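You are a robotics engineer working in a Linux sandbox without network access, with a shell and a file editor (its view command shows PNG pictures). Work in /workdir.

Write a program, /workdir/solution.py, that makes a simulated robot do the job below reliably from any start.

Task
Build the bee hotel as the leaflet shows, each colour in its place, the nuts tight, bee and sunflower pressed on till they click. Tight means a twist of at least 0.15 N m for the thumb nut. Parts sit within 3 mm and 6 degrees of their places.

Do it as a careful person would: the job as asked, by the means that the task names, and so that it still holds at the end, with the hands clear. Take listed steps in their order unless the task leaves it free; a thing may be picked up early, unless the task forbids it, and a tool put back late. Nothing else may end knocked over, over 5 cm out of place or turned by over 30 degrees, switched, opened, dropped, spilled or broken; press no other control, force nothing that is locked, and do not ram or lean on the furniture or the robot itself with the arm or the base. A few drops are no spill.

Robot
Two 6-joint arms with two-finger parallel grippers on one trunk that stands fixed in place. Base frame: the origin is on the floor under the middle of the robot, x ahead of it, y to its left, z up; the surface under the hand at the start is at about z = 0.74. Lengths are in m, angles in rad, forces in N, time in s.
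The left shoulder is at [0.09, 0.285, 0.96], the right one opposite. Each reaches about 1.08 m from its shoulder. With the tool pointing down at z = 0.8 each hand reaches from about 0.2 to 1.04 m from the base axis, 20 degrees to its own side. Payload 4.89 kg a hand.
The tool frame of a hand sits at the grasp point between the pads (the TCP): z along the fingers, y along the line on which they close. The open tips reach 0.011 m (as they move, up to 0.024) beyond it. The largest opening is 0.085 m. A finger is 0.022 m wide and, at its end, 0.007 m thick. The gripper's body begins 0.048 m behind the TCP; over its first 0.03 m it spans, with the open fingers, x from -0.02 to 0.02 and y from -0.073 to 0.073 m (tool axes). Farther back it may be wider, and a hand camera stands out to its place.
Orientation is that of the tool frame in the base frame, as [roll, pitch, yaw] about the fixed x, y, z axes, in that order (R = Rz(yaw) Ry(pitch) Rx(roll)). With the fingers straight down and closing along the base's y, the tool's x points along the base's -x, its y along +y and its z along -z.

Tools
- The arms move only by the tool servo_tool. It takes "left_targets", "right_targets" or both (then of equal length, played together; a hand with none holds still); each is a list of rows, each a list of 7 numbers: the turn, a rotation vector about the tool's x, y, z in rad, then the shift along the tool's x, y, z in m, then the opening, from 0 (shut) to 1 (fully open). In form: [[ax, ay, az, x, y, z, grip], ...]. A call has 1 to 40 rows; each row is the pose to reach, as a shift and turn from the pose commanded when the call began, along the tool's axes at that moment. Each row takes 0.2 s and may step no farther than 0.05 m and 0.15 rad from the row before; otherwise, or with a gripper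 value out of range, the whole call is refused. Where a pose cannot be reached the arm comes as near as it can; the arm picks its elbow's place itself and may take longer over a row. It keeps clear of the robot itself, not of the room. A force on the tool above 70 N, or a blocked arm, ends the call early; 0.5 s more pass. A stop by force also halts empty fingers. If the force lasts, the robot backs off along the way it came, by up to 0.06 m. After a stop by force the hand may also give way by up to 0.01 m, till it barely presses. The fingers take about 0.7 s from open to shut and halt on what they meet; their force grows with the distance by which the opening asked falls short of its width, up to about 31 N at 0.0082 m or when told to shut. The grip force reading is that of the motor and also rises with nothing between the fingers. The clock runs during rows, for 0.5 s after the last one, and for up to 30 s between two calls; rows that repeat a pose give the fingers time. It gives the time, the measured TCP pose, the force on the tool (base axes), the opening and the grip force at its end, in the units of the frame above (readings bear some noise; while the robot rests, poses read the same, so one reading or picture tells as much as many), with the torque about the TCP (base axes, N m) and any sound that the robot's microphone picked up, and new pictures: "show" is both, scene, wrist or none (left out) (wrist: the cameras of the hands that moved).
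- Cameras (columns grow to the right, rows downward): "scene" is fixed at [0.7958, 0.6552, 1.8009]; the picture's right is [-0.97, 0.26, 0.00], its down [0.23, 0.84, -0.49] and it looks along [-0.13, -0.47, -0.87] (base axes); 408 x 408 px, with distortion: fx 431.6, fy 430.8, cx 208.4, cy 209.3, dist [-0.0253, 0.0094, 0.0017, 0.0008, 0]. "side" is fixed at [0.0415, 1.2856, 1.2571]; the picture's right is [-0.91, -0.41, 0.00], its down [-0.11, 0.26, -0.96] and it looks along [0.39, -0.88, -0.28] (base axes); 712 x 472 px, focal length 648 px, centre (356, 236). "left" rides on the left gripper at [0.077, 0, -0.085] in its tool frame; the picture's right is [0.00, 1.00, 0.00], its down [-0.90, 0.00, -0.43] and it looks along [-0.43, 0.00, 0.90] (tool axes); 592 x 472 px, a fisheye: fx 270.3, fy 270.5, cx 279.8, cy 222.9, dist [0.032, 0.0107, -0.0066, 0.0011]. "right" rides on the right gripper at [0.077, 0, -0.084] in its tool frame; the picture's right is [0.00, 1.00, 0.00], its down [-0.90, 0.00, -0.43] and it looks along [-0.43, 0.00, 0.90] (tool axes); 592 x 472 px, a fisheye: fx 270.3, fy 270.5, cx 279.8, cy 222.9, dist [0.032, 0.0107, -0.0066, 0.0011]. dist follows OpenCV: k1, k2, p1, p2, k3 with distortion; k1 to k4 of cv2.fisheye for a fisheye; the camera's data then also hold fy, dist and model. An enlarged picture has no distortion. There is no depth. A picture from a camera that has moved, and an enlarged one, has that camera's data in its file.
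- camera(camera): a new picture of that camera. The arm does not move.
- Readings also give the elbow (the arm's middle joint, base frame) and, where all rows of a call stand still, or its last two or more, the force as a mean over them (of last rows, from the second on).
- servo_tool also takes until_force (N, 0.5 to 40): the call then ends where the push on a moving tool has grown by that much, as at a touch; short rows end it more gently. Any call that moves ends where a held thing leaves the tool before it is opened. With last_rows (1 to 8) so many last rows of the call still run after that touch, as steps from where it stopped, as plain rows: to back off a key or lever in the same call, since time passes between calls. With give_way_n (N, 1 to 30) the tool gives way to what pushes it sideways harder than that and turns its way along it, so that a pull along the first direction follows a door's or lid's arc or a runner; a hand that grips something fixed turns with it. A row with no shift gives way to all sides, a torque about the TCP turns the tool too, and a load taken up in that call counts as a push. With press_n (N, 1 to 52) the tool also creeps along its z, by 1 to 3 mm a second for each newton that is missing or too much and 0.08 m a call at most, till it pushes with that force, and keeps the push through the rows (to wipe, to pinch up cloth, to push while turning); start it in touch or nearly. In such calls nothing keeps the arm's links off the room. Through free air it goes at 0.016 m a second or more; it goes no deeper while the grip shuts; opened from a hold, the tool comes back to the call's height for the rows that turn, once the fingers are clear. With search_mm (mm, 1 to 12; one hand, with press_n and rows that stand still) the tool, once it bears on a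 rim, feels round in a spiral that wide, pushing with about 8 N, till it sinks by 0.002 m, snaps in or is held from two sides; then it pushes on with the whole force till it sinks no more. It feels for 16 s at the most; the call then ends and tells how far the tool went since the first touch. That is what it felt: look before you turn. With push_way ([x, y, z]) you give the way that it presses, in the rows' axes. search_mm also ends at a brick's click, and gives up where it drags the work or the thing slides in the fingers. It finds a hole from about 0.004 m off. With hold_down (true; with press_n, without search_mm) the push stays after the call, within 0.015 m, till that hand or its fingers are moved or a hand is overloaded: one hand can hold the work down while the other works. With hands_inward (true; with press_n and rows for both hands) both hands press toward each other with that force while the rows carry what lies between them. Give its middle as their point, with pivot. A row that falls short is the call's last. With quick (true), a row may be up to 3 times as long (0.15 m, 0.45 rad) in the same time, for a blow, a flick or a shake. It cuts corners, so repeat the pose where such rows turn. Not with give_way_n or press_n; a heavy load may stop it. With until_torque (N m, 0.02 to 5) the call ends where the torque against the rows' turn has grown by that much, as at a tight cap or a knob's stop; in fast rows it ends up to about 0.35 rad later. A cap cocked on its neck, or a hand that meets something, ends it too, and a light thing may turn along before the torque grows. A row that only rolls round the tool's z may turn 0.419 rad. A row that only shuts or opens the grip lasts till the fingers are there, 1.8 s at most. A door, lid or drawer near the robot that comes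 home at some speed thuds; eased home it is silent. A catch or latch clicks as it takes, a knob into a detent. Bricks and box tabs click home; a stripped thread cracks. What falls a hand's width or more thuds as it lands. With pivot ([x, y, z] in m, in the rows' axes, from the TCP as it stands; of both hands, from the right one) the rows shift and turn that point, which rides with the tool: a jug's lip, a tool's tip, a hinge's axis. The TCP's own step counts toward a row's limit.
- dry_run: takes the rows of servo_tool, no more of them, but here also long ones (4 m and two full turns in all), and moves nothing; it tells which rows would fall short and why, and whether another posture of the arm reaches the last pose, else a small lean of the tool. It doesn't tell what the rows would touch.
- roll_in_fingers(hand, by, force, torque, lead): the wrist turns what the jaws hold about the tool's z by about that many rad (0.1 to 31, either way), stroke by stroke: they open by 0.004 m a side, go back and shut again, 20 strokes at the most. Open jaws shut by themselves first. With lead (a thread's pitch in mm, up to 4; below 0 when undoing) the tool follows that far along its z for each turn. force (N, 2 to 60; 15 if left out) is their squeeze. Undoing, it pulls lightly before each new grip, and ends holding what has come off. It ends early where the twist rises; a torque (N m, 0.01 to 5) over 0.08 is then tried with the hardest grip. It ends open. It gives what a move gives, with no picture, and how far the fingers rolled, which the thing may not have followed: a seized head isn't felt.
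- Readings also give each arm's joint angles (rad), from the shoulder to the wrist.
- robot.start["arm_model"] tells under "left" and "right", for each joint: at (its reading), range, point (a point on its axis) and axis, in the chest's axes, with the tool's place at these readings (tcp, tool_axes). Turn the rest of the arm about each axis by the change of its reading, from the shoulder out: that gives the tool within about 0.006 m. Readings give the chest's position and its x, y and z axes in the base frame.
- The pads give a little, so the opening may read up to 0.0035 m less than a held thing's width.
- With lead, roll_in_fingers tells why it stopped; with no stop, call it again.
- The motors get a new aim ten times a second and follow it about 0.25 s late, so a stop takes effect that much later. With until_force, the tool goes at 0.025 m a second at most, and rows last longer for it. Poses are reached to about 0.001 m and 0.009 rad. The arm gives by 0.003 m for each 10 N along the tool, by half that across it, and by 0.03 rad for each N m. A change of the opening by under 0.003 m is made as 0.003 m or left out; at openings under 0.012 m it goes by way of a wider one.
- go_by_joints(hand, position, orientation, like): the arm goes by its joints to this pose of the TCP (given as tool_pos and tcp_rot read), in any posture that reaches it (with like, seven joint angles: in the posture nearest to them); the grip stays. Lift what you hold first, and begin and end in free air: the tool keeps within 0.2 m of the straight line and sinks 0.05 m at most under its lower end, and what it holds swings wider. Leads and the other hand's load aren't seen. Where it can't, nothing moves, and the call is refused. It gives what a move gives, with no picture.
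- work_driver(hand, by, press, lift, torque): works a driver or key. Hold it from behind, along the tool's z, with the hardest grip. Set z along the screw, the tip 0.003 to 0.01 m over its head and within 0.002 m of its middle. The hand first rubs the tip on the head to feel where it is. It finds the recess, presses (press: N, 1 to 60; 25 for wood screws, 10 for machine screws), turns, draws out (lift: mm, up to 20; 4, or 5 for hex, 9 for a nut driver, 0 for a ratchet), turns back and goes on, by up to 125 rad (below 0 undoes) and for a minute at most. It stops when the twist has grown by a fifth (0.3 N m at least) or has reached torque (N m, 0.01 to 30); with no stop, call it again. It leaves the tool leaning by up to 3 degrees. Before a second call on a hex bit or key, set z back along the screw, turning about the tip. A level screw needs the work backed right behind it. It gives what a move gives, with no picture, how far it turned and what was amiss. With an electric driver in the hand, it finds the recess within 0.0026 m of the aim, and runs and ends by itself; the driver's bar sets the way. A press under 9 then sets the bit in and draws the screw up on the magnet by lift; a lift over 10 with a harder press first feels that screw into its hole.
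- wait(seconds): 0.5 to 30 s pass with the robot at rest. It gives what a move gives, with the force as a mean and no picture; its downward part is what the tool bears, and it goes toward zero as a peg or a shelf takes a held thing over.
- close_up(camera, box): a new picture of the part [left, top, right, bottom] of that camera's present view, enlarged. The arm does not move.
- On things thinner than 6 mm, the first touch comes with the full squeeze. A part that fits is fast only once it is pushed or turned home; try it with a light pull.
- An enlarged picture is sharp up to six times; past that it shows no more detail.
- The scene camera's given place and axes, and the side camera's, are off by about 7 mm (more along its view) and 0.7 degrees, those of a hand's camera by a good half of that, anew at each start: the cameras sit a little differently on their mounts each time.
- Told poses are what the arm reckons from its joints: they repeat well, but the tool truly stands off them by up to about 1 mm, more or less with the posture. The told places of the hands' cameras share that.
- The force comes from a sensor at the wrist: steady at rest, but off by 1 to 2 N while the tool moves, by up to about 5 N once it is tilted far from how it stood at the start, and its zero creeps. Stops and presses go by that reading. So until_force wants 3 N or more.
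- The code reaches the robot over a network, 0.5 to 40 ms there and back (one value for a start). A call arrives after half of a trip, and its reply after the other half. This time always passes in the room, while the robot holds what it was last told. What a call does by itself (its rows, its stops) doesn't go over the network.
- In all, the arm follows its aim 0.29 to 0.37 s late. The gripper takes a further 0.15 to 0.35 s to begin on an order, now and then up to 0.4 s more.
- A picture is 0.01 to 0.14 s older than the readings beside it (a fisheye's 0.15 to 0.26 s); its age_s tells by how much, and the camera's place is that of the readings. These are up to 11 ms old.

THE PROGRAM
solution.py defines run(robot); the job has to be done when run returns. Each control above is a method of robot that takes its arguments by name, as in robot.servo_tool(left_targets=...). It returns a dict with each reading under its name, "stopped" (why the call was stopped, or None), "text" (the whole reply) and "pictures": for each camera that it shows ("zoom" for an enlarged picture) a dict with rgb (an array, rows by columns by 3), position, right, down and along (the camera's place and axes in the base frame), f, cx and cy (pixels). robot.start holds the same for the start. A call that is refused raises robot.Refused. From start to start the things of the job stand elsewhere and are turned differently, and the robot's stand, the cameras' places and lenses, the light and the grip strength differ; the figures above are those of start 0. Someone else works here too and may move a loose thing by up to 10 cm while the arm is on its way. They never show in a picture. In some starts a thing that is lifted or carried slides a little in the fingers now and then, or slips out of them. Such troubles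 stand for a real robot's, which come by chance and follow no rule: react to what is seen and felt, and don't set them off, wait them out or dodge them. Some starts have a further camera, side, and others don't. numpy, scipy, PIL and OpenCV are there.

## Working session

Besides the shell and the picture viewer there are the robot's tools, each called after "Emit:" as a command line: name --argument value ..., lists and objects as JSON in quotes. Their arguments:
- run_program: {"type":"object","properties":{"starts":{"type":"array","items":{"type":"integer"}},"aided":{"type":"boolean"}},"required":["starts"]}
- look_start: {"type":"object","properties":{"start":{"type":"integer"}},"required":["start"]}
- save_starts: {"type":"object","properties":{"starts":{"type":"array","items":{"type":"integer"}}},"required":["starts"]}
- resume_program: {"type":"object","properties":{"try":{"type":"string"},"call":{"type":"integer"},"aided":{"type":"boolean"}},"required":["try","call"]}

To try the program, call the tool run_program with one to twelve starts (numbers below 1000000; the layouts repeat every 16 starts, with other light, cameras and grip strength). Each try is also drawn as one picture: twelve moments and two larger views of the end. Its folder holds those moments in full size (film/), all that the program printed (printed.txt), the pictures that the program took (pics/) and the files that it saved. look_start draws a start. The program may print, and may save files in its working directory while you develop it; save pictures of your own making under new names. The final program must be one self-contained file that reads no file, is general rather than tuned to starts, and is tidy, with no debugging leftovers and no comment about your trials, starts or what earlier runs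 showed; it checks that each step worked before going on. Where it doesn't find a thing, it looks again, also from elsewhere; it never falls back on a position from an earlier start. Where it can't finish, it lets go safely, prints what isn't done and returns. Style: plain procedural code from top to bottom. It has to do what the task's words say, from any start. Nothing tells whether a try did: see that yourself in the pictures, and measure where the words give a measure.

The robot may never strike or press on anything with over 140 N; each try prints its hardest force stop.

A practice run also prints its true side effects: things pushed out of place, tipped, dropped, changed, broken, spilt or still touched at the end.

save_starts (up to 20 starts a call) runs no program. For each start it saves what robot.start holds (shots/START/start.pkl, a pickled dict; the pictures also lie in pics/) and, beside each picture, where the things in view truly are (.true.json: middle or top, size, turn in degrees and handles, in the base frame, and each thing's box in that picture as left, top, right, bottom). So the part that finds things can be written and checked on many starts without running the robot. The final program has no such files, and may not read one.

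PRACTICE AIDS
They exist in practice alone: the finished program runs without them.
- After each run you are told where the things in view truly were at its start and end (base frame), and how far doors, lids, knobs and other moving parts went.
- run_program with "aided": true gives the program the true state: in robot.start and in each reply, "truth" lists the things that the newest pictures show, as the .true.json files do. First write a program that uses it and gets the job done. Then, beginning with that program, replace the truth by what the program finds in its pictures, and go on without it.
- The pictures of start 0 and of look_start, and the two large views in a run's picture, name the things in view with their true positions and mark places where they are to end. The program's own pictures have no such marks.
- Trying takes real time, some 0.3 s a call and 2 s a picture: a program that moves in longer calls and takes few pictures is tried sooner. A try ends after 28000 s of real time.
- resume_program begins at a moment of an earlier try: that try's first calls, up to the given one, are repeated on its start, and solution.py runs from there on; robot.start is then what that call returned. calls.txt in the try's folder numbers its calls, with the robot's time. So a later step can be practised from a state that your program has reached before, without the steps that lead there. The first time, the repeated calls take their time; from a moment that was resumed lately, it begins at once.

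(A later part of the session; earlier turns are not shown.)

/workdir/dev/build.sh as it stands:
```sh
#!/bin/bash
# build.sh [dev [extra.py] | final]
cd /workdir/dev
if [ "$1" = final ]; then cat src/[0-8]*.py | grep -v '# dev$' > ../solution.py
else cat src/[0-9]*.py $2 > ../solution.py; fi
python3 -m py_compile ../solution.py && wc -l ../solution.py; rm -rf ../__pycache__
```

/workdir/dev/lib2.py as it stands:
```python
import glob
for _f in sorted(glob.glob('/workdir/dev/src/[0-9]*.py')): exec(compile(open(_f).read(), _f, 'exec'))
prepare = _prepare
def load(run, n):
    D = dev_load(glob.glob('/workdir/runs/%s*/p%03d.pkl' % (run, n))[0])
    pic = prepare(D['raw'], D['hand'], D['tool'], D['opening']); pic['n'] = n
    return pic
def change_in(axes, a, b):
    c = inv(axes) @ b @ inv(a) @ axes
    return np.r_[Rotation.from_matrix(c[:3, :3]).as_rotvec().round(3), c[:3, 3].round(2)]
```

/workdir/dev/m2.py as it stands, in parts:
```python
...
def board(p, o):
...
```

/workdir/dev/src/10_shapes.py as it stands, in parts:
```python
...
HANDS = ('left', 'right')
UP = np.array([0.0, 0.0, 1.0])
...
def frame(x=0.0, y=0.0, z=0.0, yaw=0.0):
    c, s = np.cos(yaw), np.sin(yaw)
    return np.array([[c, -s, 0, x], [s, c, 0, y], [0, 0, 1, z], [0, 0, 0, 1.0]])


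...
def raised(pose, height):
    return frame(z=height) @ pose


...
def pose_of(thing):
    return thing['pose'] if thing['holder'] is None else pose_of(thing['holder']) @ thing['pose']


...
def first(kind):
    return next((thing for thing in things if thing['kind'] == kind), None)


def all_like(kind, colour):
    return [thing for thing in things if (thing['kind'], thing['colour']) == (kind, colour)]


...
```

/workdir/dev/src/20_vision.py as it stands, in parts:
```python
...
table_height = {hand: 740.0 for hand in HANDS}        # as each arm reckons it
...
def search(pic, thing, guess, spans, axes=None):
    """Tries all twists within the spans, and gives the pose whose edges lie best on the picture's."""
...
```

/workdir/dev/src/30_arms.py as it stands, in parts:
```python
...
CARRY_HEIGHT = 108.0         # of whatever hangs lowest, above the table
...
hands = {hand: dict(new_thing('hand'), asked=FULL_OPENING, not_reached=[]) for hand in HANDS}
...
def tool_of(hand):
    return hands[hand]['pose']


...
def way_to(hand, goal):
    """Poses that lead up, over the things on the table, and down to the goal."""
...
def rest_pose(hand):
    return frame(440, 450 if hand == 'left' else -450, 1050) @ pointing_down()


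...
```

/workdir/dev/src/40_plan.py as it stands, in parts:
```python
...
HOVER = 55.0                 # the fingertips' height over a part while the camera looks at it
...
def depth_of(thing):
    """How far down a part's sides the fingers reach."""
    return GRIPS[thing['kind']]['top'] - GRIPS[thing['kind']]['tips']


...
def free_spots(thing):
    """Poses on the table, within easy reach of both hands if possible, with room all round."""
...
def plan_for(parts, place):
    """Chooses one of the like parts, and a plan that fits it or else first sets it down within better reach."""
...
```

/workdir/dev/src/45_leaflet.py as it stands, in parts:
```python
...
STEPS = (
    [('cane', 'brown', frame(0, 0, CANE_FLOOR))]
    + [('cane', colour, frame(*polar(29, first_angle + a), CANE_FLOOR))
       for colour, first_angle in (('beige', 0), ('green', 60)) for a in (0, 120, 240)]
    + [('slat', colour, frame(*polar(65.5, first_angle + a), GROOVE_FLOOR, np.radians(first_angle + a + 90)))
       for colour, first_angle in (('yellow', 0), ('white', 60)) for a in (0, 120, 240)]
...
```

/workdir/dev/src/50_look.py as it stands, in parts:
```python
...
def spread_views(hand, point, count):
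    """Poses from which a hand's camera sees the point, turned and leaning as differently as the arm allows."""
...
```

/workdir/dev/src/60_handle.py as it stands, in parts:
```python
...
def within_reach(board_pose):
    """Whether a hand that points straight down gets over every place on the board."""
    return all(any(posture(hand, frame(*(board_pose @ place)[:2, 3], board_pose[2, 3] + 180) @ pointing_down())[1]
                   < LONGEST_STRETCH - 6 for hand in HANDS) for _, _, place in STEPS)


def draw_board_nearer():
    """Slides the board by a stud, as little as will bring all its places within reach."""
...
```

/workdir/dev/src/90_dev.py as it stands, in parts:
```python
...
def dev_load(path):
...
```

```bash
cd /workdir/dev; cat > t13.py <<'E'
exec(open('/workdir/dev/lib2.py').read())
import sys, time
print = lambda *a, **k: None
out_ = builtins.print
STATES = {0:'025_start0',1:'024_start49',2:'025_start2',3:'024_start51',4:'021_start36',5:'024_start53',6:'021_start38',7:'025_start7',8:'021_start24',9:'024_start41',10:'021_start26',11:'024_start43',12:'020_start28',13:'024_start45',14:'024_start46',15:'024_start47'}
for s in map(int, sys.argv[1:]):
    t0=time.time()
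    f=[f for f in sorted(glob.glob('/workdir/runs/%s/state*.pkl'%STATES[s])) if '0000' not in f][0]
    dev_load(f); board=first('board'); out=[]
    for h in HANDS: hands[h]['not_reached']=[]; hands[h]['pose']=rest_pose(h); hands[h]['opening']=hands[h]['asked']=85
    out.append('views %s'%[len(spread_views(h, board['pose'][:3,3]+30*UP, 6)) for h in HANDS])
    if not within_reach(board['pose']):
        def grasp(plan): out.append('DRAW'); hands[plan['hand']]['pose']=pose_of(plan['thing'])@plan['grasp']; return True
        def move(hand, goal, *a, **k):
            board['pose'] = goal @ inv(tool_of(hand)) @ board['pose']; hands[hand]['pose']=rest_pose(hand); raise Trouble
        try: draw_board_nearer()
        except Trouble as e: pass
    for kind,colour,place in STEPS:
        parts=[t for t in all_like(kind,colour) if t['holder'] is not board]; t=parts[0]
        txt=(colour or kind)[:3]+':'
        try:
            for k in range(3):
                p=plan_for(parts, place); t=p['thing']; h=p['hand']
                txt+='%s%s(%.0f)'%(p['hand'][0].upper(), '%+.2f'%p['tilt'] if p['tilt'] else '', p['cost'])
                # the ways there
                try:
                    hov=raised(pose_of(t)@p['grasp'], depth_of(t)+HOVER+10); way_to(h,hov)
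                    hands[h]['pose']=raised(pose_of(t)@p['grasp'],20); hands[h]['opening']=hands[h]['asked']=p['width']
                    old=dict(t); t.update(holder=hands[h], pose=inv(p['grasp']))
                    tgt=board['pose']@place@frame(yaw=p['turn']) if p['direct'] else free_spots(t)[0]@frame(yaw=p['turn'])
                    if p['direct']:
                        goal=raised(tgt, table_height[h]+CARRY_HEIGHT-tgt[2,3])@p['grasp']; way_to(h,goal); hands[h]['pose']=goal
                    t.update(old); way_to(h,rest_pose(h))
                except Trouble as e: txt+='NOWAY'; t.update(old)
                hands[h]['pose']=rest_pose(h)
                if p['direct']: break
                t['pose']=free_spots(t)[0]; t['holder']=None; t['moves']+=1; txt+='>'
        except Trouble as e: txt+='FAIL'
        t['holder']=board; t['pose']=place; t['done']=True; out.append(txt)
    out_(s,'%.0fs'%(time.time()-t0),' '.join(out), flush=True)
E
(timeout 570 python3 t13.py 0 1 2 3 4 5 6 7 > /tmp/t3a.txt 2>&1 &) ; timeout 560 python3 t13.py 8 9 10 11 12 13 14 15 > /tmp/t3b.txt 2>&1; sleep 8; cat /tmp/t3a.txt /tmp/t3b.txt
```

```text
0 13s views [6, 6] bro:L(2) bei:L(1) bei:L(1) bei:R(2) gre:L(3) gre:L(3) gre:L(3) yel:R(4) yel:L(4) yel:L(4) whi:R(4) whi:L(4) whi:R(4) rim:R(3) nut:R(2) nut:L(3) nut:L(2) sun:R(2) bee:R(5)
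1 10s views [6, 6] bro:L(2) bei:L(2) bei:L(2) bei:L-0.15(3) gre:R(3) gre:L(3) gre:L(3) yel:L(4) yel:R(4) yel:L(4) whi:R(4) whi:R(4) whi:R(4) rim:R(3) nut:R(3) nut:L(2) nut:L+0.30(11)>R(2) sun:R(2) bee:R-0.30(8)
2 9s views [6, 6] bro:L(2) bei:L(1) bei:R-0.15(3) bei:L(2) gre:L(3) gre:L(3) gre:L+0.45(6) yel:L(4) yel:L(4) yel:L(4) whi:R(4) whi:R(4) whi:R(4) rim:R(3) nut:L(2) nut:L(2) nut:L(3) sun:R(2) bee:L(5)
3 9s views [6, 6] bro:L(2) bei:L(1) bei:R(1) bei:L(2) gre:L(3) gre:L(3) gre:L+0.15(4) yel:L(4) yel:L(4) yel:L(4) whi:R(4) whi:R(4) whi:R(4) rim:R(3) nut:R(2) nut:L(2) nut:L(2) sun:R(2) bee:R(5)
4 9s views [6, 6] bro:L+0.30(4) bei:R(1) bei:L+0.30(5) bei:L+0.30(5) gre:R(3) gre:L+0.15(3) gre:R(3) yel:R(4) yel:R(4) yel:R(4) whi:R(4) whi:R(4) whi:R(4) rim:R(3) nut:R(3) nut:L(2) nut:L(9)>R(2) sun:R(2) bee:R(5)
5 13s views [6, 6] bro:L+0.15(3) bei:R(2) bei:R(1) bei:R(1) gre:R(3) gre:L+0.15(3) gre:R+0.30(5) yel:R(4) yel:R(4) yel:R(4) whi:R(4) whi:R(4) whi:R(4) rim:R(3) nut:R(2) nut:R(2) nut:R(3) sun:R(2) bee:R-0.15(10)
6 10s views [6, 6] bro:L+0.15(3) bei:L(2) bei:L(2) bei:L(2) gre:R(3) gre:L(3) gre:R(3) yel:R(4) yel:R(4) yel:L(4) whi:R(4) whi:R(4) whi:R(4) rim:R(3) nut:R(3) nut:L(2) nut:R+0.15(10)>R(2) sun:R(2) bee:R(5)
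7 11s views [6, 6] bro:R(2) bei:R+0.15(4) bei:R(2) bei:L+0.15(3) gre:R(3) gre:R(3) gre:R+0.30(4) yel:R(4) yel:R(4) yel:R(4) whi:R(4) whi:R(4) whi:R(4) rim:R(3) nut:L(9)>R(3) nut:L(3) nut:L+0.15(10)>R(2) sun:R(2) bee:R(5)
8 9s views [6, 6] bro:L(2) bei:R(1) bei:L(2) bei:L+0.30(5) gre:L-0.15(5) gre:L(3) gre:L(3) yel:R(5) yel:R(5) yel:L(4) whi:R(4) whi:R(4) whi:R(4) rim:R(3) nut:R(3) nut:L(2) nut:L(3) sun:R(2) bee:R(5)
9 9s views [6, 6] bro:R(2) bei:L(2) bei:L(2) bei:L+0.30(4) gre:R(3) gre:R(3) gre:R(3) yel:R(4) yel:R(4) yel:R(4) whi:R(4) whi:R(4) whi:R(4) rim:R(3) nut:R(2) nut:R(3) nut:L(2) sun:R(2) bee:R(5)
10 10s views [6, 6] bro:L(2) bei:L(2) bei:L(2) bei:L(2) gre:L(3) gre:L(3) gre:L(3) yel:L(4) yel:R(4) yel:R(4) whi:R(4) whi:R(4) whi:R(4) rim:R(3) nut:L(3) nut:R+0.15(10)>L(2) nut:L+0.45(13)>R(2) sun:R(2) bee:R+0.30(8)
11 10s views [6, 6] bro:R(2) bei:R(2) bei:L(2) bei:L+0.15(3) gre:R(3) gre:L+0.30(6) gre:L+0.75(15)>R(3) yel:R(4) yel:L(4) yel:R-0.45(8) whi:R(4) whi:R(4) whi:R(4) rim:R(3) nut:R(2) nut:L(9)>R(2) nut:L+0.30(12)>R(2) sun:R(2) bee:L-0.30(8)
12 10s views [6, 6] bro:L+0.15(3) bei:L(2) bei:L(1) bei:L(2) gre:R(3) gre:R(3) gre:L(4) yel:R+0.15(6) yel:L(4) yel:L(4) whi:R(4) whi:R(4) whi:R(4) rim:R(3) nut:L(2) nut:R(2) nut:L(9)>R(2) sun:R(2) bee:R(6)
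13 17s views [6, 6] DRAW bro:L(2) bei:R(2) bei:R(1) bei:L+0.15(3) gre:L(3) gre:L+0.15(5) gre:L+0.15(5) yel:R(4) yel:L(4) yel:L(9)>R(4) whi:R(4) whi:R(4) whi:R(4) rim:R(3) nut:R(3) nut:L(9)>R(2) nut:L+0.30(11)>R(3) sun:R(2) bee:R(5)
14 9s views [6, 6] bro:L+0.30(4) bei:R(1) bei:R+0.15(3) bei:L+0.15(4) gre:R+0.15(4) gre:R(3) gre:R+0.45(6) yel:R(4) yel:R(4) yel:L(4) whi:R(4) whi:R(4) whi:R(4) rim:R(3) nut:R(3) nut:L(3) nut:L(9)>R(2) sun:R(3) bee:R(5)
15 10s views [6, 6] bro:L+0.30(5) bei:L(2) bei:L(2) bei:L(1) gre:L(3) gre:L(3) gre:L(3) yel:L(4) yel:R(4) yel:R(4) whi:R(4) whi:R(4) whi:R(4) rim:R(3) nut:L(2) nut:L(2) nut:R(3) sun:L(2) bee:R(5)
```

```bash
cd /workdir/dev; cat src/70_fit.py src/80_run.py
```

```text
# ---------------------------------------------------------------- fitting a part

# For each kind: the height over its place at which it begins to fit, and how near it must come in the fingers.
FITS = {'cane': (30, 24), 'slat': (10, 5), 'rim': (18, 2.5), 'nut': (9, 7.3), 'sunflower': (6, 3), 'bee': (6, 3)}
TIGHT = 0.2                  # N m at the wrist: the twist asked for, and a margin for the sensor's noise
THREAD_PITCH = 1.0


def put_in_place(hand, thing, place):
    """Carries a part over its place and lowers it in; where it sticks, it looks and tries again."""
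    board = first('board')
    mouth, near_enough = FITS[thing['kind']]
    height = CARRY_HEIGHT - 8 - place[2, 3]
    tool = tool_for(thing, board['pose'] @ place)
    if not (reaches(hand, tool, -4) and reaches(hand, raised(tool, height), -4)):
        set_down(hand, thing)
        raise Trouble(f'the {name_of(thing)} has to be taken anew')
    travel(hand, raised(tool, height))
    for offset in ((0, 0), (0, 0), polar(0.9, 0), polar(0.9, 120), polar(0.9, 240)):
        if not grips(hand, thing):
            raise Trouble(f'the {name_of(thing)} slipped out')
        measure_in_hand(hand, thing)
        measure_stand(hand, board)
        left = lower(hand, thing, board['pose'] @ frame(*offset) @ place, 66 if thing['colour'] == 'white' else mouth,
                     release_height(thing) or -2.5)
        if left < near_enough:
            thing.update(holder=board, pose=place)
            return
        move(hand, raised(tool_of(hand), 9), 3.0)
    raise Trouble(f'the {name_of(thing)} does not go in')


def press(hand, force):
    play(hand, [tool_of(hand)] * 12, press_n=force, push_way=[float(v) for v in -tool_of(hand)[2, :3]])


def push_home(hand, thing, force):
    """Presses on a part with the shut fingertips, and returns how far it then stands above its place."""
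    tool = pose_of(thing) @ thing['plan']['grasp']
    lowest_tip = np.array([-11 * np.sign(round(tool[2, 0], 1)), 0, fingertip_reach(0)])
    spot = raised(pose_of(thing) @ thing['plan']['seat'], GRIPS[thing['kind']]['top'])
    tool[:3, 3] += spot[:3, 3] - carried(tool, lowest_tip)
    travel(hand, raised(tool, 35), 0.0)
    touched = move(hand, raised(tool, -5), 2.0, until_force=5)['stopped']
    if touched:
        press(hand, force)
    height = tool_of(hand)[2, 3] - tool[2, 3]
    print('  pushed', bool(touched), round(height, 2), hands[hand]['force'])  # dev
    move(hand, raised(tool_of(hand), 25), 5.0)
    if not touched:
        forget(thing)
        raise Missing(f'the {name_of(thing)} is not in its place')
    return height


def check_seated(hand, thing):
    height = height_over_place(hand, thing)
    if (height is None or height > 1.8) and push_home(hand, thing, 10) > 2.2:
        raise Trouble(f'the {name_of(thing)} does not go home')


def check_clicked(hand, thing):
    for force in (25, 40, None):
        if 'snap' in link['heard'] or 'click' in link['heard']:
            return
        if force:
            push_home(hand, thing, force)
    raise Trouble(f'the {name_of(thing)} does not click')


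def roll(hand, angle, step, **options):
    """Turns the wrist about the line of the fingers; an angle above 0 screws a nut on."""
    count = int(np.ceil(abs(angle) / step))
    rows = [[0, 0, float(angle * (k + 1) / count), 0, 0, 0, hands[hand]['asked'] / FULL_OPENING] for k in range(count)]
    return call('servo_tool', **{hand + '_targets': rows}, **options)


def tool_on_nut(hand, nut, wrist_roll, height):
    upright = frame(*raised(pose_of(nut), height)[:3, 3])
    return upright @ grasp_at('nut', frame(yaw=posture(hand, upright @ pointing_down())[0] + wrist_roll), 0)


def free_rolls(hand, nut):
    """The widest range over which the wrist can roll above a nut with the hand clear of all that stands around."""
    points = points_of([thing for thing in resting_things() if thing['holder'] is None and thing['kind'] != 'board'])
    blocked = [-2.9] + [angle for angle in np.arange(-2.7, 2.8, 0.2)
                        if clearance(hand, tool_on_nut(hand, nut, angle, 0), gripper_boxes(40), points) < 12] + [2.9]
    widest = np.diff(blocked).argmax()
    return blocked[widest] + 0.2, blocked[widest + 1] - 0.2


def start_thread(hand, nut):
    """Gives a nut that rests on the tip of its stud a first part turn, so that it stays on."""
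    stud = frame(*pose_of(nut)[:3, 3])
    angle = np.clip(posture(hand, tool_of(hand))[2] - free_rolls(hand, nut)[0], 0.1, 1.5)
    play(hand, [stud @ frame(yaw=-a) @ inv(stud) @ tool_of(hand) for a in np.linspace(0, angle, 13)], press_n=3)


def screw_on(hand, nut, height):
    """Spins a nut down in strokes, then turns it on in small steps, and tells whether the twist got high enough.

    The hand presses down as it turns, so that the hotel does not turn along on the table."""
    low, high = free_rolls(hand, nut)
    stroke, idle, twists = max(0.4, high - low - 0.8), [], []
    for _ in range(12):
        reply = move(hand, tool_on_nut(hand, nut, high, max(height, 0.0)), 4.0, until_force=6)
        idle.append(reply[hand + '_torque'][2])
        if not reply['stopped']:
            set_opening(hand, 0)
        if not grips(hand, nut):
            raise Trouble('the fingers did not get hold of the nut')
        print('  stroke %.1f h %.1f z %.1f idle %.2f' % (stroke, height, (tool_of(hand) - tool_on_nut(hand, nut, high, 0))[2, 3], idle[-1]), end='')  # dev
        reply = roll(hand, stroke, 0.4, press_n=7, until_torque=0.1)
        print(' -> roll %.2f T %.2f z %.1f' % (posture(hand, tool_of(hand))[2], reply[hand + '_torque'][2], (tool_of(hand) - tool_on_nut(hand, nut, high, 0))[2, 3]), hands[hand]['force'], reply['time_s'])  # dev
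        if reply['stopped']:
            break
        set_opening(hand, GRIPS['nut']['width'] + GRIPS['nut']['spare'])
        roll(hand, -stroke, 0.4)
        height -= stroke / (2 * np.pi) * THREAD_PITCH
    else:
        return False
    for _ in range(8):
        twists.append(roll(hand, 0.1, 0.1, press_n=8)[hand + '_torque'][2] - np.mean(idle))
        if sum(reading >= TIGHT for reading in twists) == 2:
            break
    print('  twists', np.round(twists, 2), 'z %.1f' % (tool_of(hand) - tool_on_nut(hand, nut, high, 0))[2, 3])  # dev
    return sum(reading >= TIGHT for reading in twists) == 2


def tighten(hand, nut):
    """Screws a nut on until it is tight, and sees that it then lies on the rim."""
    tight = False
    for _ in range(7):
        travel(hand, tool_on_nut(hand, nut, free_rolls(hand, nut)[1], 32), GRIPS['nut']['width'] + GRIPS['nut']['spare'])
        measure_stand(hand, first('board'))
        height = height_over_place(hand, nut)
        if height is None:
            forget(nut)
            raise Missing('the nut is not on its stud')
        if tight and height < 2.5:
            return
        tight = screw_on(hand, nut, height)
        let_go(hand, nut)
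    raise Trouble('the nut does not get tight')


def rests_in(thing, place):
    """Whether a loose part stands in this place of the board, though it may not be home yet."""
    offset = inv(first('board')['pose'] @ place) @ pose_of(thing)
    askew = min(abs(wrapped(yaw_of(offset) - turn)) for turn in GRIPS[thing['kind']]['turns'])
    return (thing['holder'] is None and norm(offset[:2, 3]) < 3 and offset[2, 3] < FITS[thing['kind']][0] - 1
            and (askew < 0.08 or thing['kind'] in ('cane', 'nut')))


def fit(kind, colour, place):
    """Goes on with a step of the leaflet from where it stands, and tells whether it is done."""
    board = first('board')
    if any(thing['fallen'] for thing in things):
        stand_up_one()
        return False
    parts = [thing for thing in all_like(kind, colour) if not thing['done']]
    if not parts:
        raise Missing(f'no {name_of(new_thing(kind, colour))} is to be seen')
    for thing in parts:
        if link['plan'] and rests_in(thing, place):
            thing.update(holder=board, pose=place @ frame(yaw=link['plan']['turn']), plan=link['plan'])
    thing = next((one for one in parts if one['holder'] and one['holder']['kind'] != 'rack'), None)
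    if thing is None:
        if not within_reach(board['pose']) and not any(rim['done'] for rim in all_like('rim', None)):
            draw_board_nearer()
            return False
        plan = link['plan'] = plan_for(parts, place)
        thing = plan['thing']
        if not grasp(plan):
            return False
        lift(plan)
        if not plan['direct']:
            set_down(plan['hand'], thing)
            return False
    hand, snaps_on = thing['plan']['hand'], kind in ('sunflower', 'bee')
    if thing['holder'] is not board:
        link['heard'] = ''
        put_in_place(hand, thing, place @ frame(yaw=thing['plan']['turn']))
        if kind == 'nut':
            start_thread(hand, thing)
        if snaps_on:
            press(hand, 20)
        let_go(hand, thing)
    if snaps_on:
        check_clicked(hand, thing)
    if kind == 'nut':
        tighten(hand, thing)
    else:
        check_seated(hand, thing)
    thing['done'] = True
    return True


# ---------------------------------------------------------------- the job

def begin(robot):
    link['robot'] = robot
    take_readings(robot.start)
    for hand, state in hands.items():
        state['shoulder'] = 1000 * (np.array(robot.start['chest position']) + robot.start['arm_model'][hand]['point'][0])
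        state['lens'] = wide_picture(hand, robot.start)


def look_round():
    pics = survey_pictures()
    find_furniture(pics)
    for hand in HANDS[::-1]:
        calibrate(hand)
    find_parts(pics, untouched=True)
    return True


def free_hands():
    """Takes both hands up out of the work, and tells whether a part has slipped out of one."""
    slipped = False
    for hand, state in hands.items():
        for thing in load_of(state):
            set_opening(hand, 0)
            if not grips(hand, thing):
                forget(thing)
                slipped = True
        if state['asked'] == 0 and not load_of(state):
            set_opening(hand, state['opening'] + LETTING_GO)
        move(hand, at_carry_height(hand, tool_of(hand), boxes_with_load(hand)), 8.0)
    return slipped


def persist(action, *arguments):
    """Repeats an action until it is done; after a trouble it frees the hands and, if need be, looks round again."""
    trouble, look_again = None, False
    for _ in range(20):
        try:
            if trouble:
                look_again |= free_hands()
            if look_again:
                find_parts(survey_pictures())
            trouble, look_again = None, False
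            if action(*arguments):
                return
        except Trouble as new_trouble:
            trouble = new_trouble
            look_again |= isinstance(trouble, Missing)
            print(f'Trouble: {trouble}.')
            dev_save()  # dev
    raise trouble or Trouble('the step makes no headway')


def withdraw(hand):
    """Stands what a hand still holds on the table, and takes the hand away from the work."""
    try:
        for thing in load_of(hands[hand]):
            set_down(hand, thing)
        park(hand)
    except Trouble as trouble:
        print(f'The {hand} hand stays where it is: {trouble}.')


def run(robot):
    begin(robot)
    steps = list(STEPS)
    try:
        persist(look_round)
        while steps:
            dev_save()  # dev
            persist(fit, *steps[0])
            steps.pop(0)
        print('The bee hotel is built.')
    except Trouble as trouble:
        print(f'Stopped, as {trouble}. Not done:', ', '.join(name_of(new_thing(*step[:2])) for step in steps))
        with contextlib.suppress(Trouble):
            free_hands()
    for hand in HANDS:
        withdraw(hand)
```

```bash
cd /workdir/dev; (timeout 570 python3 reg.py locate 024 'bee|sunflower|nut' > /tmp/r1.txt 2>&1 &) ; timeout 280 python3 reg.py "in hand" 024 'bee|sunflower|nut' > /tmp/r2.txt 2>&1; timeout 280 python3 reg.py fitted 024 'bee|sunflower|nut' > /tmp/r3.txt 2>&1; wc -l /tmp/r?.txt; python3 - <<'E'
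import re
for f in ('/tmp/r1.txt','/tmp/r2.txt','/tmp/r3.txt'):
    L=open(f).read().split('\n'); sh=[]
    for l in L:
        m=re.search(r'share (\d\.\d+) hits (\d+)',l)
        if m:
            sh.append(float(m.group(1)))
            if float(m.group(1))<0.76: print(l[:170])
        elif l.strip(): print('?',l[:150])
    print(f,len(sh),min(sh),sum(sh)/len(sh))
E
```

```text
   93 /tmp/r1.txt
   59 /tmp/r2.txt
   57 /tmp/r3.txt
  209 total
start45 236   shares [0.71 0.7 ]  locate nut score 1.00 share 0.71 hits 50 [-1.7  -0.5   3.56] 0.0
start45 237   shares [0.56 0.56]  locate nut score 1.00 share 0.56 hits 39 [-0.86 -0.29 -0.02] 0.0
start46 117   shares [0. 0.]  locate nut score 0.00 share 0.00 hits 0 [-6.21 -4.13 -0.03] 0.0
?     the nut is not where it was
/tmp/r1.txt 92 0.0 0.9446739130434783
start45 238   in hand share 0.71 hits 37 [-3.86  0.    0.24] [-0.0001 -0.1214 -0.    ]
start45 240   in hand share 0.75 hits 41 [-4.75 -0.2   6.06] [-0.0002 -0.1552  0.0001]
start45 282   in hand share 0.65 hits 34 [-1.95  0.03 -2.35] [-0.0001 -0.0054 -0.    ]
  in hand share 0.70 hits 39 [-8.8   0.01  5.37] [ 0.0002 -0.2367  0.    ]
/tmp/r2.txt 59 0.65 0.9571186440677966
start45 243   fitted share 0.37 hits 26 [-1.79  1.33  3.47] [0.37 0.19]
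/tmp/r3.txt 57 0.37 0.9264912280701755
```

```bash
cd /workdir
cp -r dev/src dev/src_old5; dev/build.sh dev x8.py; cat dev/src/55_stray.py dev/src/65_fallen.py
```

```text
1964 ../solution.py
# ---------------------------------------------------------------- finding a part that has gone astray

def colours_of(thing):
    """A thing's colours, the most telling one first."""
    return {'rim': ['teal'], 'nut': ['yellow', 'glare'], 'sunflower': ['yellow', 'brown'], 'bee': ['yellow', 'black', 'white'],
            'board': ['brown'], 'rack': ['wood']}.get(thing['kind'], [thing['colour']])


def stray_share(pic, thing, colours):
    """For each pixel over the table, how far it has one of the colours with no known thing to account for that."""
    pieces = [(carried(pose_of(other), one['points']), other['kind'] != 'leaflet' and colours_of(other)[0] not in colours)
              for other in resting_things() if other is not thing for one in SHAPES[other['kind']]['bodies']]
    table_top = carried(first('table')['pose'], along(at_height(oblong(-392, 392, -642, 642), 0), 20)[0])
    telling = cv2.fillPoly(np.zeros_like(pic['clear']), [project(pic, table_top).round().astype(np.int32)], 1.0)
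    for points, unlike in sorted(pieces, key=lambda piece: piece[0][:, 2].max()):
        cv2.fillConvexPoly(telling, cv2.convexHull(project(pic, points).round().astype(np.int32)), float(unlike))
    share = sum(share_of(pic, colour) for colour in colours).clip(0, 1)
    return share * cv2.erode(telling, np.ones((9, 9))) * pic['clear']


def stray_spots(pics, thing):
    """Up to three points at which the survey shows a part's colour unaccounted for, the likeliest first."""
    x0, x1, y0, y1 = table_area()
    xs, ys, zs = np.arange(x0 - 15, x1 + 15, 3), np.arange(y0 - 15, y1 + 15, 3), (8, 28, 52, 80)
    shares = [stray_share(pic, thing, colours_of(thing)[:1]) for pic in pics]
    blur = extent_of(thing)[1] / 6
    maps = np.array([cv2.GaussianBlur(plan_view(pics, shares, z, xs, ys), (0, 0), blur) for z in zs])
    spots = []
    while len(spots) < 3 and maps.max() > 0.04:
        k, i, j = np.unravel_index(maps.argmax(), maps.shape)
        spots.append(np.array([xs[i], ys[j], table_height['left'] + zs[k]]))
        print('  stray', name_of(thing), spots[-1].round(), round(maps.max(), 2))  # dev
        maps *= np.hypot(xs[:, None] - xs[i], ys - ys[j]) > 14 * blur
    return spots


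def climb(misfits, starts, steps):
    """Improves each of the starts by itself, in random steps that get smaller."""
    chance, best, values = np.random.default_rng(0), starts.copy(), misfits(starts)
    for size in np.geomspace(1, 0.1, 100):
        tried = best + size * np.array(steps) * chance.standard_normal(best.shape)
        new = misfits(tried)
        best[new < values], values = tried[new < values], np.minimum(new, values)
    return best, values


def fit_stray(pics, thing, spot):
    """The pose of a part near the spot, any way up, and the share and the number of its edge points found.

    The first guesses are the poses that keep it best within its colours, and its places on the board."""
    middle, radius = extent_of(thing)
    points = points_of([new_thing(thing['kind'])]) - middle
    points = points[np.argsort(-norm(points, axis=1))[:len(points) * 2 // 3:len(points) // 120 + 1]]
    shares = [stray_share(pic, thing, colours_of(thing)) for pic in pics]

    def colour_and_area(placed):
        """For each picture and each set of points: the share that lies within the colours, and a measure of area."""
        pixels = np.array([project(pic, placed.reshape(-1, 3)).reshape(-1, len(points), 2) for pic in pics])
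        spread = pixels - pixels.mean(2, keepdims=True)
        return (np.array([sample(share, at).mean(1) for share, at in zip(shares, pixels)]),
                np.linalg.det(spread.swapaxes(2, 3) @ spread).clip(0) ** 0.5)

    def misfits(turns, shifts):
        placed = points @ turns.inv().as_matrix() + shifts[:, None] + spot
        colour, area = colour_and_area(placed)
        sunk = (table_height[pics[0]['hand']] - 2 - placed[..., 2]).clip(0).mean(1)
        return -(colour ** 4 * area).sum(0) / (1 + sunk)

    guesses = []
    for leans in ((0, 0.3), (0.3, 1.2), (1.2, 1.9)):
        bounds = [(0, 2 * np.pi), leans, (0, 2 * np.pi), (-40, 40), (-40, 40), (-45, 45)]
        best = differential_evolution(lambda x: misfits(Rotation.from_euler('ZXZ', x[:3].T), x[3:].T), bounds, popsize=30,
                                      maxiter=150, tol=1e-3, seed=0, polish=False, vectorized=True, updating='deferred').x
        turns = Rotation.from_euler('ZXZ', best[:3]) * Rotation.create_group('O')
        starts = np.tile(np.c_[turns.as_rotvec(), np.tile(best[3:], (len(turns), 1))], (2, 1))
        unclimbed = np.r_[Rotation.from_euler('ZXZ', best[:3]).as_rotvec(), best[3:]]
        ends, values = climb(lambda x: misfits(Rotation.from_rotvec(x[:, :3]), x[:, 3:]), starts, [5 / radius] * 3 + [2] * 3)
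        poses = [twist([*x[:3], *spot + x[3:]]) @ frame(*-middle) for x in (unclimbed, *ends[values.argsort()])]
        other = next((pose for pose in poses[2:] if abs(pose[:3, 2] @ poses[1][:3, 2]) < 0.9), poses[2])
        guesses += [pose @ flip for pose in (*poses[:2], other) for flip in turned_over(thing)]
    guesses += [first('board')['pose'] @ place for kind, colour, place in STEPS
                if (kind, colour) == (thing['kind'], thing['colour'])]
    fits = [measure(pics, thing, guess, [4 / radius] * 3 + [4] * 3, (5, 3, 2, 1.2, 0.8), guess @ frame(*middle))
            for guess in guesses if colour_and_area(carried(guess, points + middle))[0].mean() > 0.15]
    fits = [one for one in fits if carried(one[0], points + middle)[:, 2].min() > table_height[pics[0]['hand']] - 2.5]
    print('  shares', np.round([one[1] for one in fits], 2))  # dev
    DEV['guesses'], DEV['fits'] = guesses, fits  # dev
    return max(fits, key=lambda one: one[1] * min(one[2], 100), default=(None, 0.0, 0))


def examine(thing, spot):
    """Looks at a spot from several sides, tells whether the part is there, and notes how it lies."""
    hand = min(HANDS, key=lambda one: (len(load_of(hands[one])), norm(hands[one]['shoulder'] - spot)))
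    radius = extent_of(thing)[1]
    thing['pose'] = np.eye(4)
    pics = []
    for view in spread_views(hand, spot, 5):
        travel(hand, view, FULL_OPENING)
        for stand in [] if pics else resting_things():
            if stand['kind'] in ('board', 'rack') and norm(middle_of(stand) - spot) < 130 + radius:
                with contextlib.suppress(Missing):
                    measure_stand(hand, stand)
        pics.append(zoom(hand, spot + at_height(oval(radius + 45), 0)))
    pose, share, hits = fit_stray(pics, thing, spot) if len(pics) > 1 else (None, 0.0, 0)
    dev_examined(pics, thing, spot, pose, share, hits)  # dev
    if share < 0.55 or hits < 40:
        return False
    pose = min((pose @ flip for flip in same_ways_up(thing)), key=lean_of)
    thing['fallen'] = lean_of(pose) * radius > 3.5
    thing['pose'] = pose
    if not thing['fallen']:
        yaw = yaw_of(pose)
        thing['pose'] = frame(*middle_of(thing), yaw) @ frame(*-extent_of(thing)[0])
    return True


# ---------------------------------------------------------------- standing up a part that has fallen

# Where a part can be pinched, however it lies: a frame on it whose y the fingers close along, and the width there.
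SLAT_FACES = [(frame(x, 0, 52) @ way, 10.0) for x in (-20, 0, 20) for way in BOTH_WAYS]
SLAT_EDGES = [(frame(x, 0, 33) @ twist([angle, 0, 0, 0, 0, 0]), 66.0) for x in (-20, 20) for angle in (np.pi / 2, -np.pi / 2)]
PINCHES = {
    'cane': [(frame(z=z) @ side, 23.6) for z in (28, 40) for side in ANY_SIDE],
    'slat': SLAT_FACES + SLAT_EDGES,
    'rim': [(raised(seat, 6), 32.0) for seat in GRIPS['rim']['seats']],
    'nut': [(raised(side, z), 25.8) for z in (9, 6.2) for side in ANY_SIDE],
    'sunflower': [(raised(side, 10), 15.0) for side in ANY_SIDE]
    + [(frame(z=3, yaw=np.radians(a + 90)), 37.0) for a in range(0, 360, 36)],
    'bee': [(raised(way, 7), 18.0) for way in BOTH_WAYS] + [(frame(z=6, yaw=np.pi / 2) @ way, 32.0) for way in BOTH_WAYS],
}
PINCH_SPARE = 13.0


def pinch_at(seat, width, angle):
    return seat @ pointing_down(0, angle) @ frame(z=7 - fingertip_reach(width))


def cheapest_pinch(thing):
    """The best way to take a part as it lies; one that lets the same hand stand it up counts as better."""
    points, floor = points_of(resting_things()), points_of([thing])[:, 2].min()
    points = points[norm(points - middle_of(thing), axis=1) < 450]
    options = []
    for pose in (thing['pose'] @ flip for flip in same_ways_up(thing)):
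        for (seat, width), angle in itertools.product(PINCHES[thing['kind']], ALL_ROUND):
            tool = pose @ pinch_at(seat, width, angle)
            rise = max(0.0, floor + 1.5 - corners_of(tool, gripper_boxes(width)[:2])[:, 2].min())
            if tilt_of(tool) < MOST_TILT and rise * np.cos(tilt_of(tool)) < 5:
                grasp = inv(pose) @ raised(tool, rise)
                short = max(0.0, tilt_of(grasp) - MOST_TILT)
                cost = 3 * tilt_of(tool) ** 2 + 3 * tilt_of(grasp) + 30 * short + 8 * abs(tool[2, 1])
                options += [dict(cost=cost, hand=hand, thing=thing, pose=pose, grasp=grasp, width=width) for hand in HANDS]
    best = dict(cost=np.inf)
    for plan in sorted(options, key=lambda one: one['cost']):
        for back in (0, 20, 45):
            if plan['cost'] < best['cost']:
                tool = plan['pose'] @ plan['grasp'] @ frame(z=-back)
                plan['cost'] += cost_at(plan['hand'], tool, plan['width'] + PINCH_SPARE, points, 80)
        best = min(best, plan, key=lambda one: one['cost'])
    return best


def pinch(plan):
    """Comes at a fallen part along the fingers, after another look, and shuts them on it."""
    hand, thing = plan['hand'], plan['thing']
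    thing['pose'] = plan['pose']
    print('pinch', name_of(thing), hand, plan['width'], 'cost %.1f tilt %.2f after %.2f' % (plan['cost'], tilt_of(plan['pose'] @ plan['grasp']), tilt_of(plan['grasp'])))  # dev
    travel(hand, thing['pose'] @ plan['grasp'] @ frame(z=-45), plan['width'] + PINCH_SPARE)
    pic, axes = zoom(hand, surroundings(thing, 8)), frame(*middle_of(thing))
    pose = search(pic, thing, thing['pose'], [0, 0, 0.05, 3, 3, 0], axes)
    pose, share, hits = measure([pic], thing, pose, [0, 0, .02, 1, 1, 0], axes=axes)
    print('  relook share %.2f hits %d' % (share, hits), (pose - thing['pose'])[:3, 3].round(2))  # dev
    dev_show(pic, 'relook')  # dev
    if share < 0.5 and hits > 0:
        raise Missing(f'the fallen {name_of(thing)} is not where it was')
    thing['pose'] = pose
    move(hand, pose @ plan['grasp'] @ frame(z=-38), 3.0)
    shut_on(plan)


def drag_clear(thing):
    """Presses the shut fingertips on a part that is hemmed in, and slides it toward free room."""
    own, points = points_of([thing]), points_of([other for other in resting_things() if other is not thing])
    in_the_way = cKDTree(points[points[:, 2] > own[:, 2].min() + 3])
    shift = max((np.r_[polar(35, bearing), 0] for bearing in range(0, 360, 15)),
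                key=lambda way: sum(in_the_way.query(own + part * way)[0].min() for part in (0.25, 0.5, 1)))
    middle = middle_of(thing)
    top = own[norm(own[:, :2] - middle[:2], axis=1) < 14][:, 2].max()
    tools = [frame(*middle[:2], top + fingertip_reach(0)) @ pointing_down(yaw) for yaw in ALL_ROUND]
    costs = {(hand, k): sum(cost_at(hand, frame(*part * shift) @ tool, 0, points, 80) for part in (0, 0.5, 1))
             for hand in HANDS for k, tool in enumerate(tools) if not load_of(hands[hand])}
    hand, k = min(costs, key=costs.get)
    if costs[hand, k] == np.inf:
        raise Trouble(f'no hand can get at the fallen {name_of(thing)}')
    print('drag', name_of(thing), hand, shift.round())  # dev
    travel(hand, raised(tools[k], 25), 0.0)
    if move(hand, raised(tools[k], -10), 2.0, until_force=4)['stopped']:
        move(hand, frame(*shift) @ tool_of(hand), 3.0, press_n=6)
    move(hand, raised(tool_of(hand), 30), 5.0)
    return middle + shift


def hand_over(giver, thing):
    """Passes a slat that is held by its edges to the other hand, which takes it by its faces."""
    taker, side = other_hand(giver), 1 if giver == 'left' else -1
    giver_points = np.vstack([body(oblong(*box[:4]), *box[4:])['points'] for box in gripper_boxes(FULL_OPENING)])
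    points = points_of(resting_things())
    meeting = raised(free_spots(thing)[0], 150)[:3, 3]
    best = dict(cost=np.inf)
    for flip, (seat, width), tilt, yaw in itertools.product(same_ways_up(thing), SLAT_FACES, TILTS, (0, 0.5, -0.5)):
        held, grasp = thing['pose'] @ flip, pinch_at(seat, width, tilt)
        turn = Rotation.align_vectors([[0, -side, -1], [0, side, -1]], [held[2, :3], grasp[:3, 2]])[0]
        pose = frame(*meeting, yaw) @ twist([*turn.as_rotvec(), 0, 0, 0]) @ frame(*-extent_of(thing)[0])
        cost = abs(tilt) + abs(yaw)
        if cost < best['cost']:
            cost += 5 * cost_at(taker, pose @ grasp, width + 24, carried(pose @ inv(held), giver_points), 0)
        for hand, tool in ((giver, pose @ inv(held)), (taker, pose @ grasp)):
            if cost < best['cost']:
                cost += cost_at(hand, tool, FULL_OPENING, points, 0) + cost_at(hand, tool @ frame(z=-70), 0, points, 0)
        if cost < best['cost']:
            best = dict(cost=cost, hand=taker, thing=thing, pose=pose, held=held, grasp=grasp, width=width)
            best['note'] = seat[:3, 3], tilt, yaw  # dev
    if best['cost'] == np.inf:
        raise Trouble('the hands find no place to meet')
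    print('hand over', round(best['cost'], 1), best['note'], meeting.round())  # dev
    travel(giver, best['pose'] @ inv(best['held']))
    measure_in_hand(giver, thing)
    thing['pose'] = min((thing['pose'] @ flip for flip in same_ways_up(thing)), key=lambda pose: norm(pose - best['held']))
    thing['plan']['grasp'] = inv(thing['pose'])
    hands[taker]['asked'] = best['width'] + 24
    play(taker, way_to(taker, pose_of(thing) @ best['grasp'] @ frame(z=-70)))
    try:
        shut_on(best)
        note_held(best)
    finally:
        empty = taker if load_of(hands[giver]) else giver
        set_opening(empty, hands[empty]['opening'] + 19)
        move(empty, tool_of(empty) @ frame(z=-70), 8.0)


def stand_up_one():
    """Takes a step toward having the fallen parts upright on the table, and looks at what came of it."""
    thing = next((one for one in things if one['fallen'] and one['holder']), None)
    for hand, state in hands.items():
        for other in load_of(state):
            if other is not thing:
                set_down(hand, other)
    if thing is None:
        fallen = sorted((one for one in things if one['fallen']), key=lambda one: -middle_of(one)[2])
        plan = min((cheapest_pinch(one) for one in fallen), key=lambda one: one['cost'])
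        thing = plan.get('thing', fallen[0])
        if plan['cost'] < np.inf:
            pinch(plan)
            lift(plan)
    if thing['holder'] is None:
        spot = drag_clear(thing)
    else:
        if thing['plan']['width'] == SLAT_EDGES[0][1]:
            hand_over(thing['plan']['hand'], thing)
        set_down(thing['plan']['hand'], thing)
        spot = middle_of(thing)
    if not examine(thing, spot):
        forget(thing)
        raise Missing(f'the {name_of(thing)} is not where it was left')
```

Emit:
run_program --starts '[0,7,3,12]'

```text
start 0: the program ran to its end; ended at 1260 s after 476 calls; force stops 0; side effects: none; picture: runs/026_start0/film.png
truly, at the start (base frame, m): hexagon back board middle [0.478, -0.015, 0.785], turned 99.0 degrees; brown bamboo cane middle [0.801, 0.171, 0.767], turned 94.0 degrees; beige bamboo cane middle [0.724, 0.496, 0.767], turned 24.0 degrees; green bamboo cane middle [0.839, 0.285, 0.767], turned -66.0 degrees; beige bamboo cane middle [0.705, 0.413, 0.767], turned 133.0 degrees; green bamboo cane middle [0.452, 0.12, 0.767], turned -70.0 degrees; beige bamboo cane middle [0.739, -0.07, 0.767], turned -67.0 degrees; green bamboo cane middle [0.647, 0.432, 0.767], turned 101.0 degrees; yellow wall slat middle [0.616, 0.15, 0.781], turned -90.0 degrees; yellow wall slat middle [0.658, 0.15, 0.781], turned -90.0 degrees; yellow wall slat middle [0.7, 0.15, 0.781], turned -90.0 degrees; white wall slat middle [0.598, -0.182, 0.781], turned -95.0 degrees; white wall slat middle [0.639, -0.185, 0.781], turned -95.0 degrees; white wall slat middle [0.681, -0.188, 0.781], turned -95.0 degrees; hexagon rim middle [0.889, -0.457, 0.747], turned -28.0 degrees; thumb nut middle [0.806,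 0.11, 0.747], turned -76.0 degrees
truly, at the end (base frame, m): hexagon back board middle [0.478, -0.015, 0.785], turned 99.0 degrees; brown bamboo cane middle [0.801, 0.171, 0.767], turned 94.0 degrees; beige bamboo cane middle [0.724, 0.496, 0.767], turned 24.0 degrees; green bamboo cane middle [0.839, 0.285, 0.767], turned -66.0 degrees; beige bamboo cane middle [0.705, 0.413, 0.767], turned 133.0 degrees; green bamboo cane middle [0.452, 0.12, 0.767], turned -70.0 degrees; beige bamboo cane middle [0.739, -0.07, 0.767], turned -67.0 degrees; green bamboo cane middle [0.647, 0.432, 0.767], turned 101.0 degrees; yellow wall slat middle [0.616, 0.15, 0.781], turned -90.0 degrees; yellow wall slat middle [0.658, 0.15, 0.781], turned -90.0 degrees; yellow wall slat middle [0.7, 0.15, 0.781], turned -90.0 degrees; white wall slat middle [0.598, -0.182, 0.781], turned -95.0 degrees; white wall slat middle [0.639, -0.185, 0.781], turned -95.0 degrees; white wall slat middle [0.681, -0.188, 0.781], turned -95.0 degrees; hexagon rim middle [0.47, -0.42, 0.747], turned -109.0 degrees; thumb nut middle [0.806, 0.11, 0.747], turned -76.0 degrees

start 7: the program ran to its end; ended at 1542 s after 562 calls; force stops 0; side effects: none; picture: runs/026_start7/film.png
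truly, at the start (base frame, m): hexagon back board middle [0.831, -0.141, 0.785], turned -90.0 degrees; brown bamboo cane middle [0.598, -0.057, 0.767], turned 79.0 degrees; beige bamboo cane middle [0.748, 0.143, 0.767], turned 174.0 degrees; green bamboo cane middle [0.596, -0.001, 0.767], turned -168.0 degrees; beige bamboo cane middle [0.872, 0.15, 0.767], turned 82.0 degrees; green bamboo cane middle [0.879, 0.051, 0.767], turned -121.0 degrees; beige bamboo cane middle [0.655, 0.287, 0.767], turned 119.0 degrees; green bamboo cane middle [0.596, 0.275, 0.767], turned 53.0 degrees; yellow wall slat middle [0.736, 0.019, 0.781], turned -77.0 degrees; yellow wall slat middle [0.777, 0.028, 0.781], turned -77.0 degrees; yellow wall slat middle [0.818, 0.038, 0.781], turned -77.0 degrees; white wall slat middle [0.827, -0.345, 0.781], turned -82.0 degrees; white wall slat middle [0.868, -0.339, 0.781], turned -82.0 degrees; white wall slat middle [0.91, -0.333, 0.781], turned -82.0 degrees; hexagon rim middle [0.707, -0.52, 0.747], turned 79.0 degrees; thumb nut middle [0.918, 0.101, 0.747], turned 175.0 degrees
truly, at the end (base frame, m): hexagon back board middle [0.831, -0.141, 0.785], turned -90.0 degrees; brown bamboo cane middle [0.598, -0.057, 0.767], turned 79.0 degrees; beige bamboo cane middle [0.748, 0.143, 0.767], turned 174.0 degrees; green bamboo cane middle [0.596, -0.001, 0.767], turned -168.0 degrees; beige bamboo cane middle [0.872, 0.15, 0.767], turned 82.0 degrees; green bamboo cane middle [0.879, 0.051, 0.767], turned -121.0 degrees; beige bamboo cane middle [0.655, 0.287, 0.767], turned 119.0 degrees; green bamboo cane middle [0.596, 0.275, 0.767], turned 53.0 degrees; yellow wall slat middle [0.736, 0.019, 0.781], turned -77.0 degrees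; yellow wall slat middle [0.777, 0.028, 0.781], turned -77.0 degrees; yellow wall slat middle [0.818, 0.038, 0.781], turned -77.0 degrees; white wall slat middle [0.827, -0.345, 0.781], turned -82.0 degrees; white wall slat middle [0.868, -0.339, 0.781], turned -82.0 degrees; white wall slat middle [0.91, -0.333, 0.781], turned -82.0 degrees; hexagon rim middle [0.498, -0.428, 0.747], turned 21.0 degrees; thumb nut middle [0.918, 0.101, 0.747], turned 175.0 degrees

start 3: the program ran to its end; ended at 1489 s after 546 calls; force stops 0; side effects: none; picture: runs/026_start3/film.png
truly, at the start (base frame, m): hexagon back board middle [0.542, -0.041, 0.785], turned 85.0 degrees; brown bamboo cane middle [0.673, 0.319, 0.767], turned -123.0 degrees; beige bamboo cane middle [0.645, 0.392, 0.767], turned -27.0 degrees; green bamboo cane middle [0.923, 0.225, 0.767], turned 161.0 degrees; beige bamboo cane middle [0.591, 0.113, 0.767], turned -25.0 degrees; green bamboo cane middle [0.577, 0.188, 0.767], turned -180.0 degrees; beige bamboo cane middle [0.44, 0.403, 0.767], turned -5.0 degrees; green bamboo cane middle [0.83, 0.374, 0.767], turned -25.0 degrees; yellow wall slat middle [0.667, 0.171, 0.781], turned -94.0 degrees; yellow wall slat middle [0.709, 0.168, 0.781], turned -94.0 degrees; yellow wall slat middle [0.751, 0.165, 0.781], turned -94.0 degrees; white wall slat middle [0.744, -0.135, 0.781], turned -76.0 degrees; white wall slat middle [0.785, -0.125, 0.781], turned -76.0 degrees; white wall slat middle [0.825, -0.114, 0.781], turned -76.0 degrees; hexagon rim middle [0.685, -0.447, 0.747], turned 6.0 degrees; thumb nut middle [0.808, 0.05, 0.747], turned 179.0 degrees
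truly, at the end (base frame, m): hexagon back board middle [0.542, -0.041, 0.785], turned 85.0 degrees; brown bamboo cane middle [0.673, 0.319, 0.767], turned -123.0 degrees; beige bamboo cane middle [0.645, 0.392, 0.767], turned -27.0 degrees; green bamboo cane middle [0.923, 0.225, 0.767], turned 161.0 degrees; beige bamboo cane middle [0.591, 0.113, 0.767], turned -25.0 degrees; green bamboo cane middle [0.577, 0.188, 0.767], turned -180.0 degrees; beige bamboo cane middle [0.44, 0.403, 0.767], turned -5.0 degrees; green bamboo cane middle [0.83, 0.374, 0.767], turned -25.0 degrees; yellow wall slat middle [0.667, 0.171, 0.781], turned -94.0 degrees; yellow wall slat middle [0.709, 0.168, 0.781], turned -94.0 degrees; yellow wall slat middle [0.751, 0.165, 0.781], turned -94.0 degrees; white wall slat middle [0.744, -0.135, 0.781], turned -76.0 degrees; white wall slat middle [0.785, -0.125, 0.781], turned -76.0 degrees; white wall slat middle [0.825, -0.114, 0.781], turned -76.0 degrees; hexagon rim middle [0.397, -0.415, 0.747], turned -32.0 degrees; thumb nut middle [0.808, 0.05, 0.747], turned 179.0 degrees

start 12: the program crashed; ended at 954 s after 362 calls; force stops 0; side effects: inn rim is still touched; picture: runs/026_start12/film.png
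truly, at the start (base frame, m): hexagon back board middle [0.746, -0.093, 0.785], turned -15.0 degrees; brown bamboo cane middle [0.885, 0.055, 0.767], turned 81.0 degrees; beige bamboo cane middle [0.701, 0.298, 0.767], turned -173.0 degrees; green bamboo cane middle [0.485, 0.005, 0.767], turned 87.0 degrees; beige bamboo cane middle [0.755, 0.272, 0.767], turned -114.0 degrees; green bamboo cane middle [0.571, 0.165, 0.767], turned 41.0 degrees; beige bamboo cane middle [0.66, 0.252, 0.767], turned -34.0 degrees; green bamboo cane middle [0.655, 0.335, 0.767], turned -53.0 degrees; yellow wall slat middle [0.739, 0.155, 0.781], turned -101.0 degrees; yellow wall slat middle [0.781, 0.147, 0.781], turned -101.0 degrees; yellow wall slat middle [0.822, 0.138, 0.781], turned -101.0 degrees; white wall slat middle [0.647, -0.304, 0.781], turned -103.0 degrees; white wall slat middle [0.688, -0.313, 0.781], turned -103.0 degrees; white wall slat middle [0.729, -0.323, 0.781], turned -103.0 degrees; hexagon rim middle [0.831, -0.564, 0.747], turned -177.0 degrees; thumb nut middle [0.908, 0.251, 0.747], turned -167.0 degrees
truly, at the end (base frame, m): hexagon back board middle [0.746, -0.093, 0.785], turned -15.0 degrees; brown bamboo cane middle [0.885, 0.055, 0.767], turned 81.0 degrees; beige bamboo cane middle [0.701, 0.298, 0.767], turned -173.0 degrees; green bamboo cane middle [0.485, 0.005, 0.767], turned 87.0 degrees; beige bamboo cane middle [0.755, 0.272, 0.767], turned -114.0 degrees; green bamboo cane middle [0.571, 0.165, 0.767], turned 41.0 degrees; beige bamboo cane middle [0.66, 0.252, 0.767], turned -34.0 degrees; green bamboo cane middle [0.655, 0.335, 0.767], turned -53.0 degrees; yellow wall slat middle [0.739, 0.155, 0.781], turned -101.0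 degrees; yellow wall slat middle [0.781, 0.147, 0.781], turned -101.0 degrees; yellow wall slat middle [0.822, 0.138, 0.781], turned -101.0 degrees; white wall slat middle [0.647, -0.304, 0.781], turned -103.0 degrees; white wall slat middle [0.688, -0.313, 0.781], turned -103.0 degrees; white wall slat middle [0.729, -0.323, 0.781], turned -103.0 degrees; hexagon rim middle [0.83, -0.563, 0.767], turned -177.0 degrees; thumb nut middle [0.908, 0.251, 0.747], turned -167.0 degrees
Traceback (most recent call last):
  File "solution.py", line 1961, in run
    persist(tumble, kind, colour, float(rng.choice([-1, 1]) * rng.uniform(.65, .95)) * (.4 if kind == 'rim' else 1))
    ~~~~~~~^^^^^^^^^^^^^^^^^^^^^^^^^^^^^^^^^^^^^^^^^^^^^^^^^^^^^^^^^^^^^^^^^^^^^^^^^^^^^^^^^^^^^^^^^^^^^^^^^^^^^^^^^
  File "solution.py", line 1928, in persist
    if action(*arguments):
       ~~~~~~^^^^^^^^^^^^
  File "solution.py", line 1950, in tumble
    goal = min((g for g in goals if reaches(hand, g, 10)), key=lambda g: abs(posture(hand, g)[2]))
ValueError: min() iterable argument is empty
```

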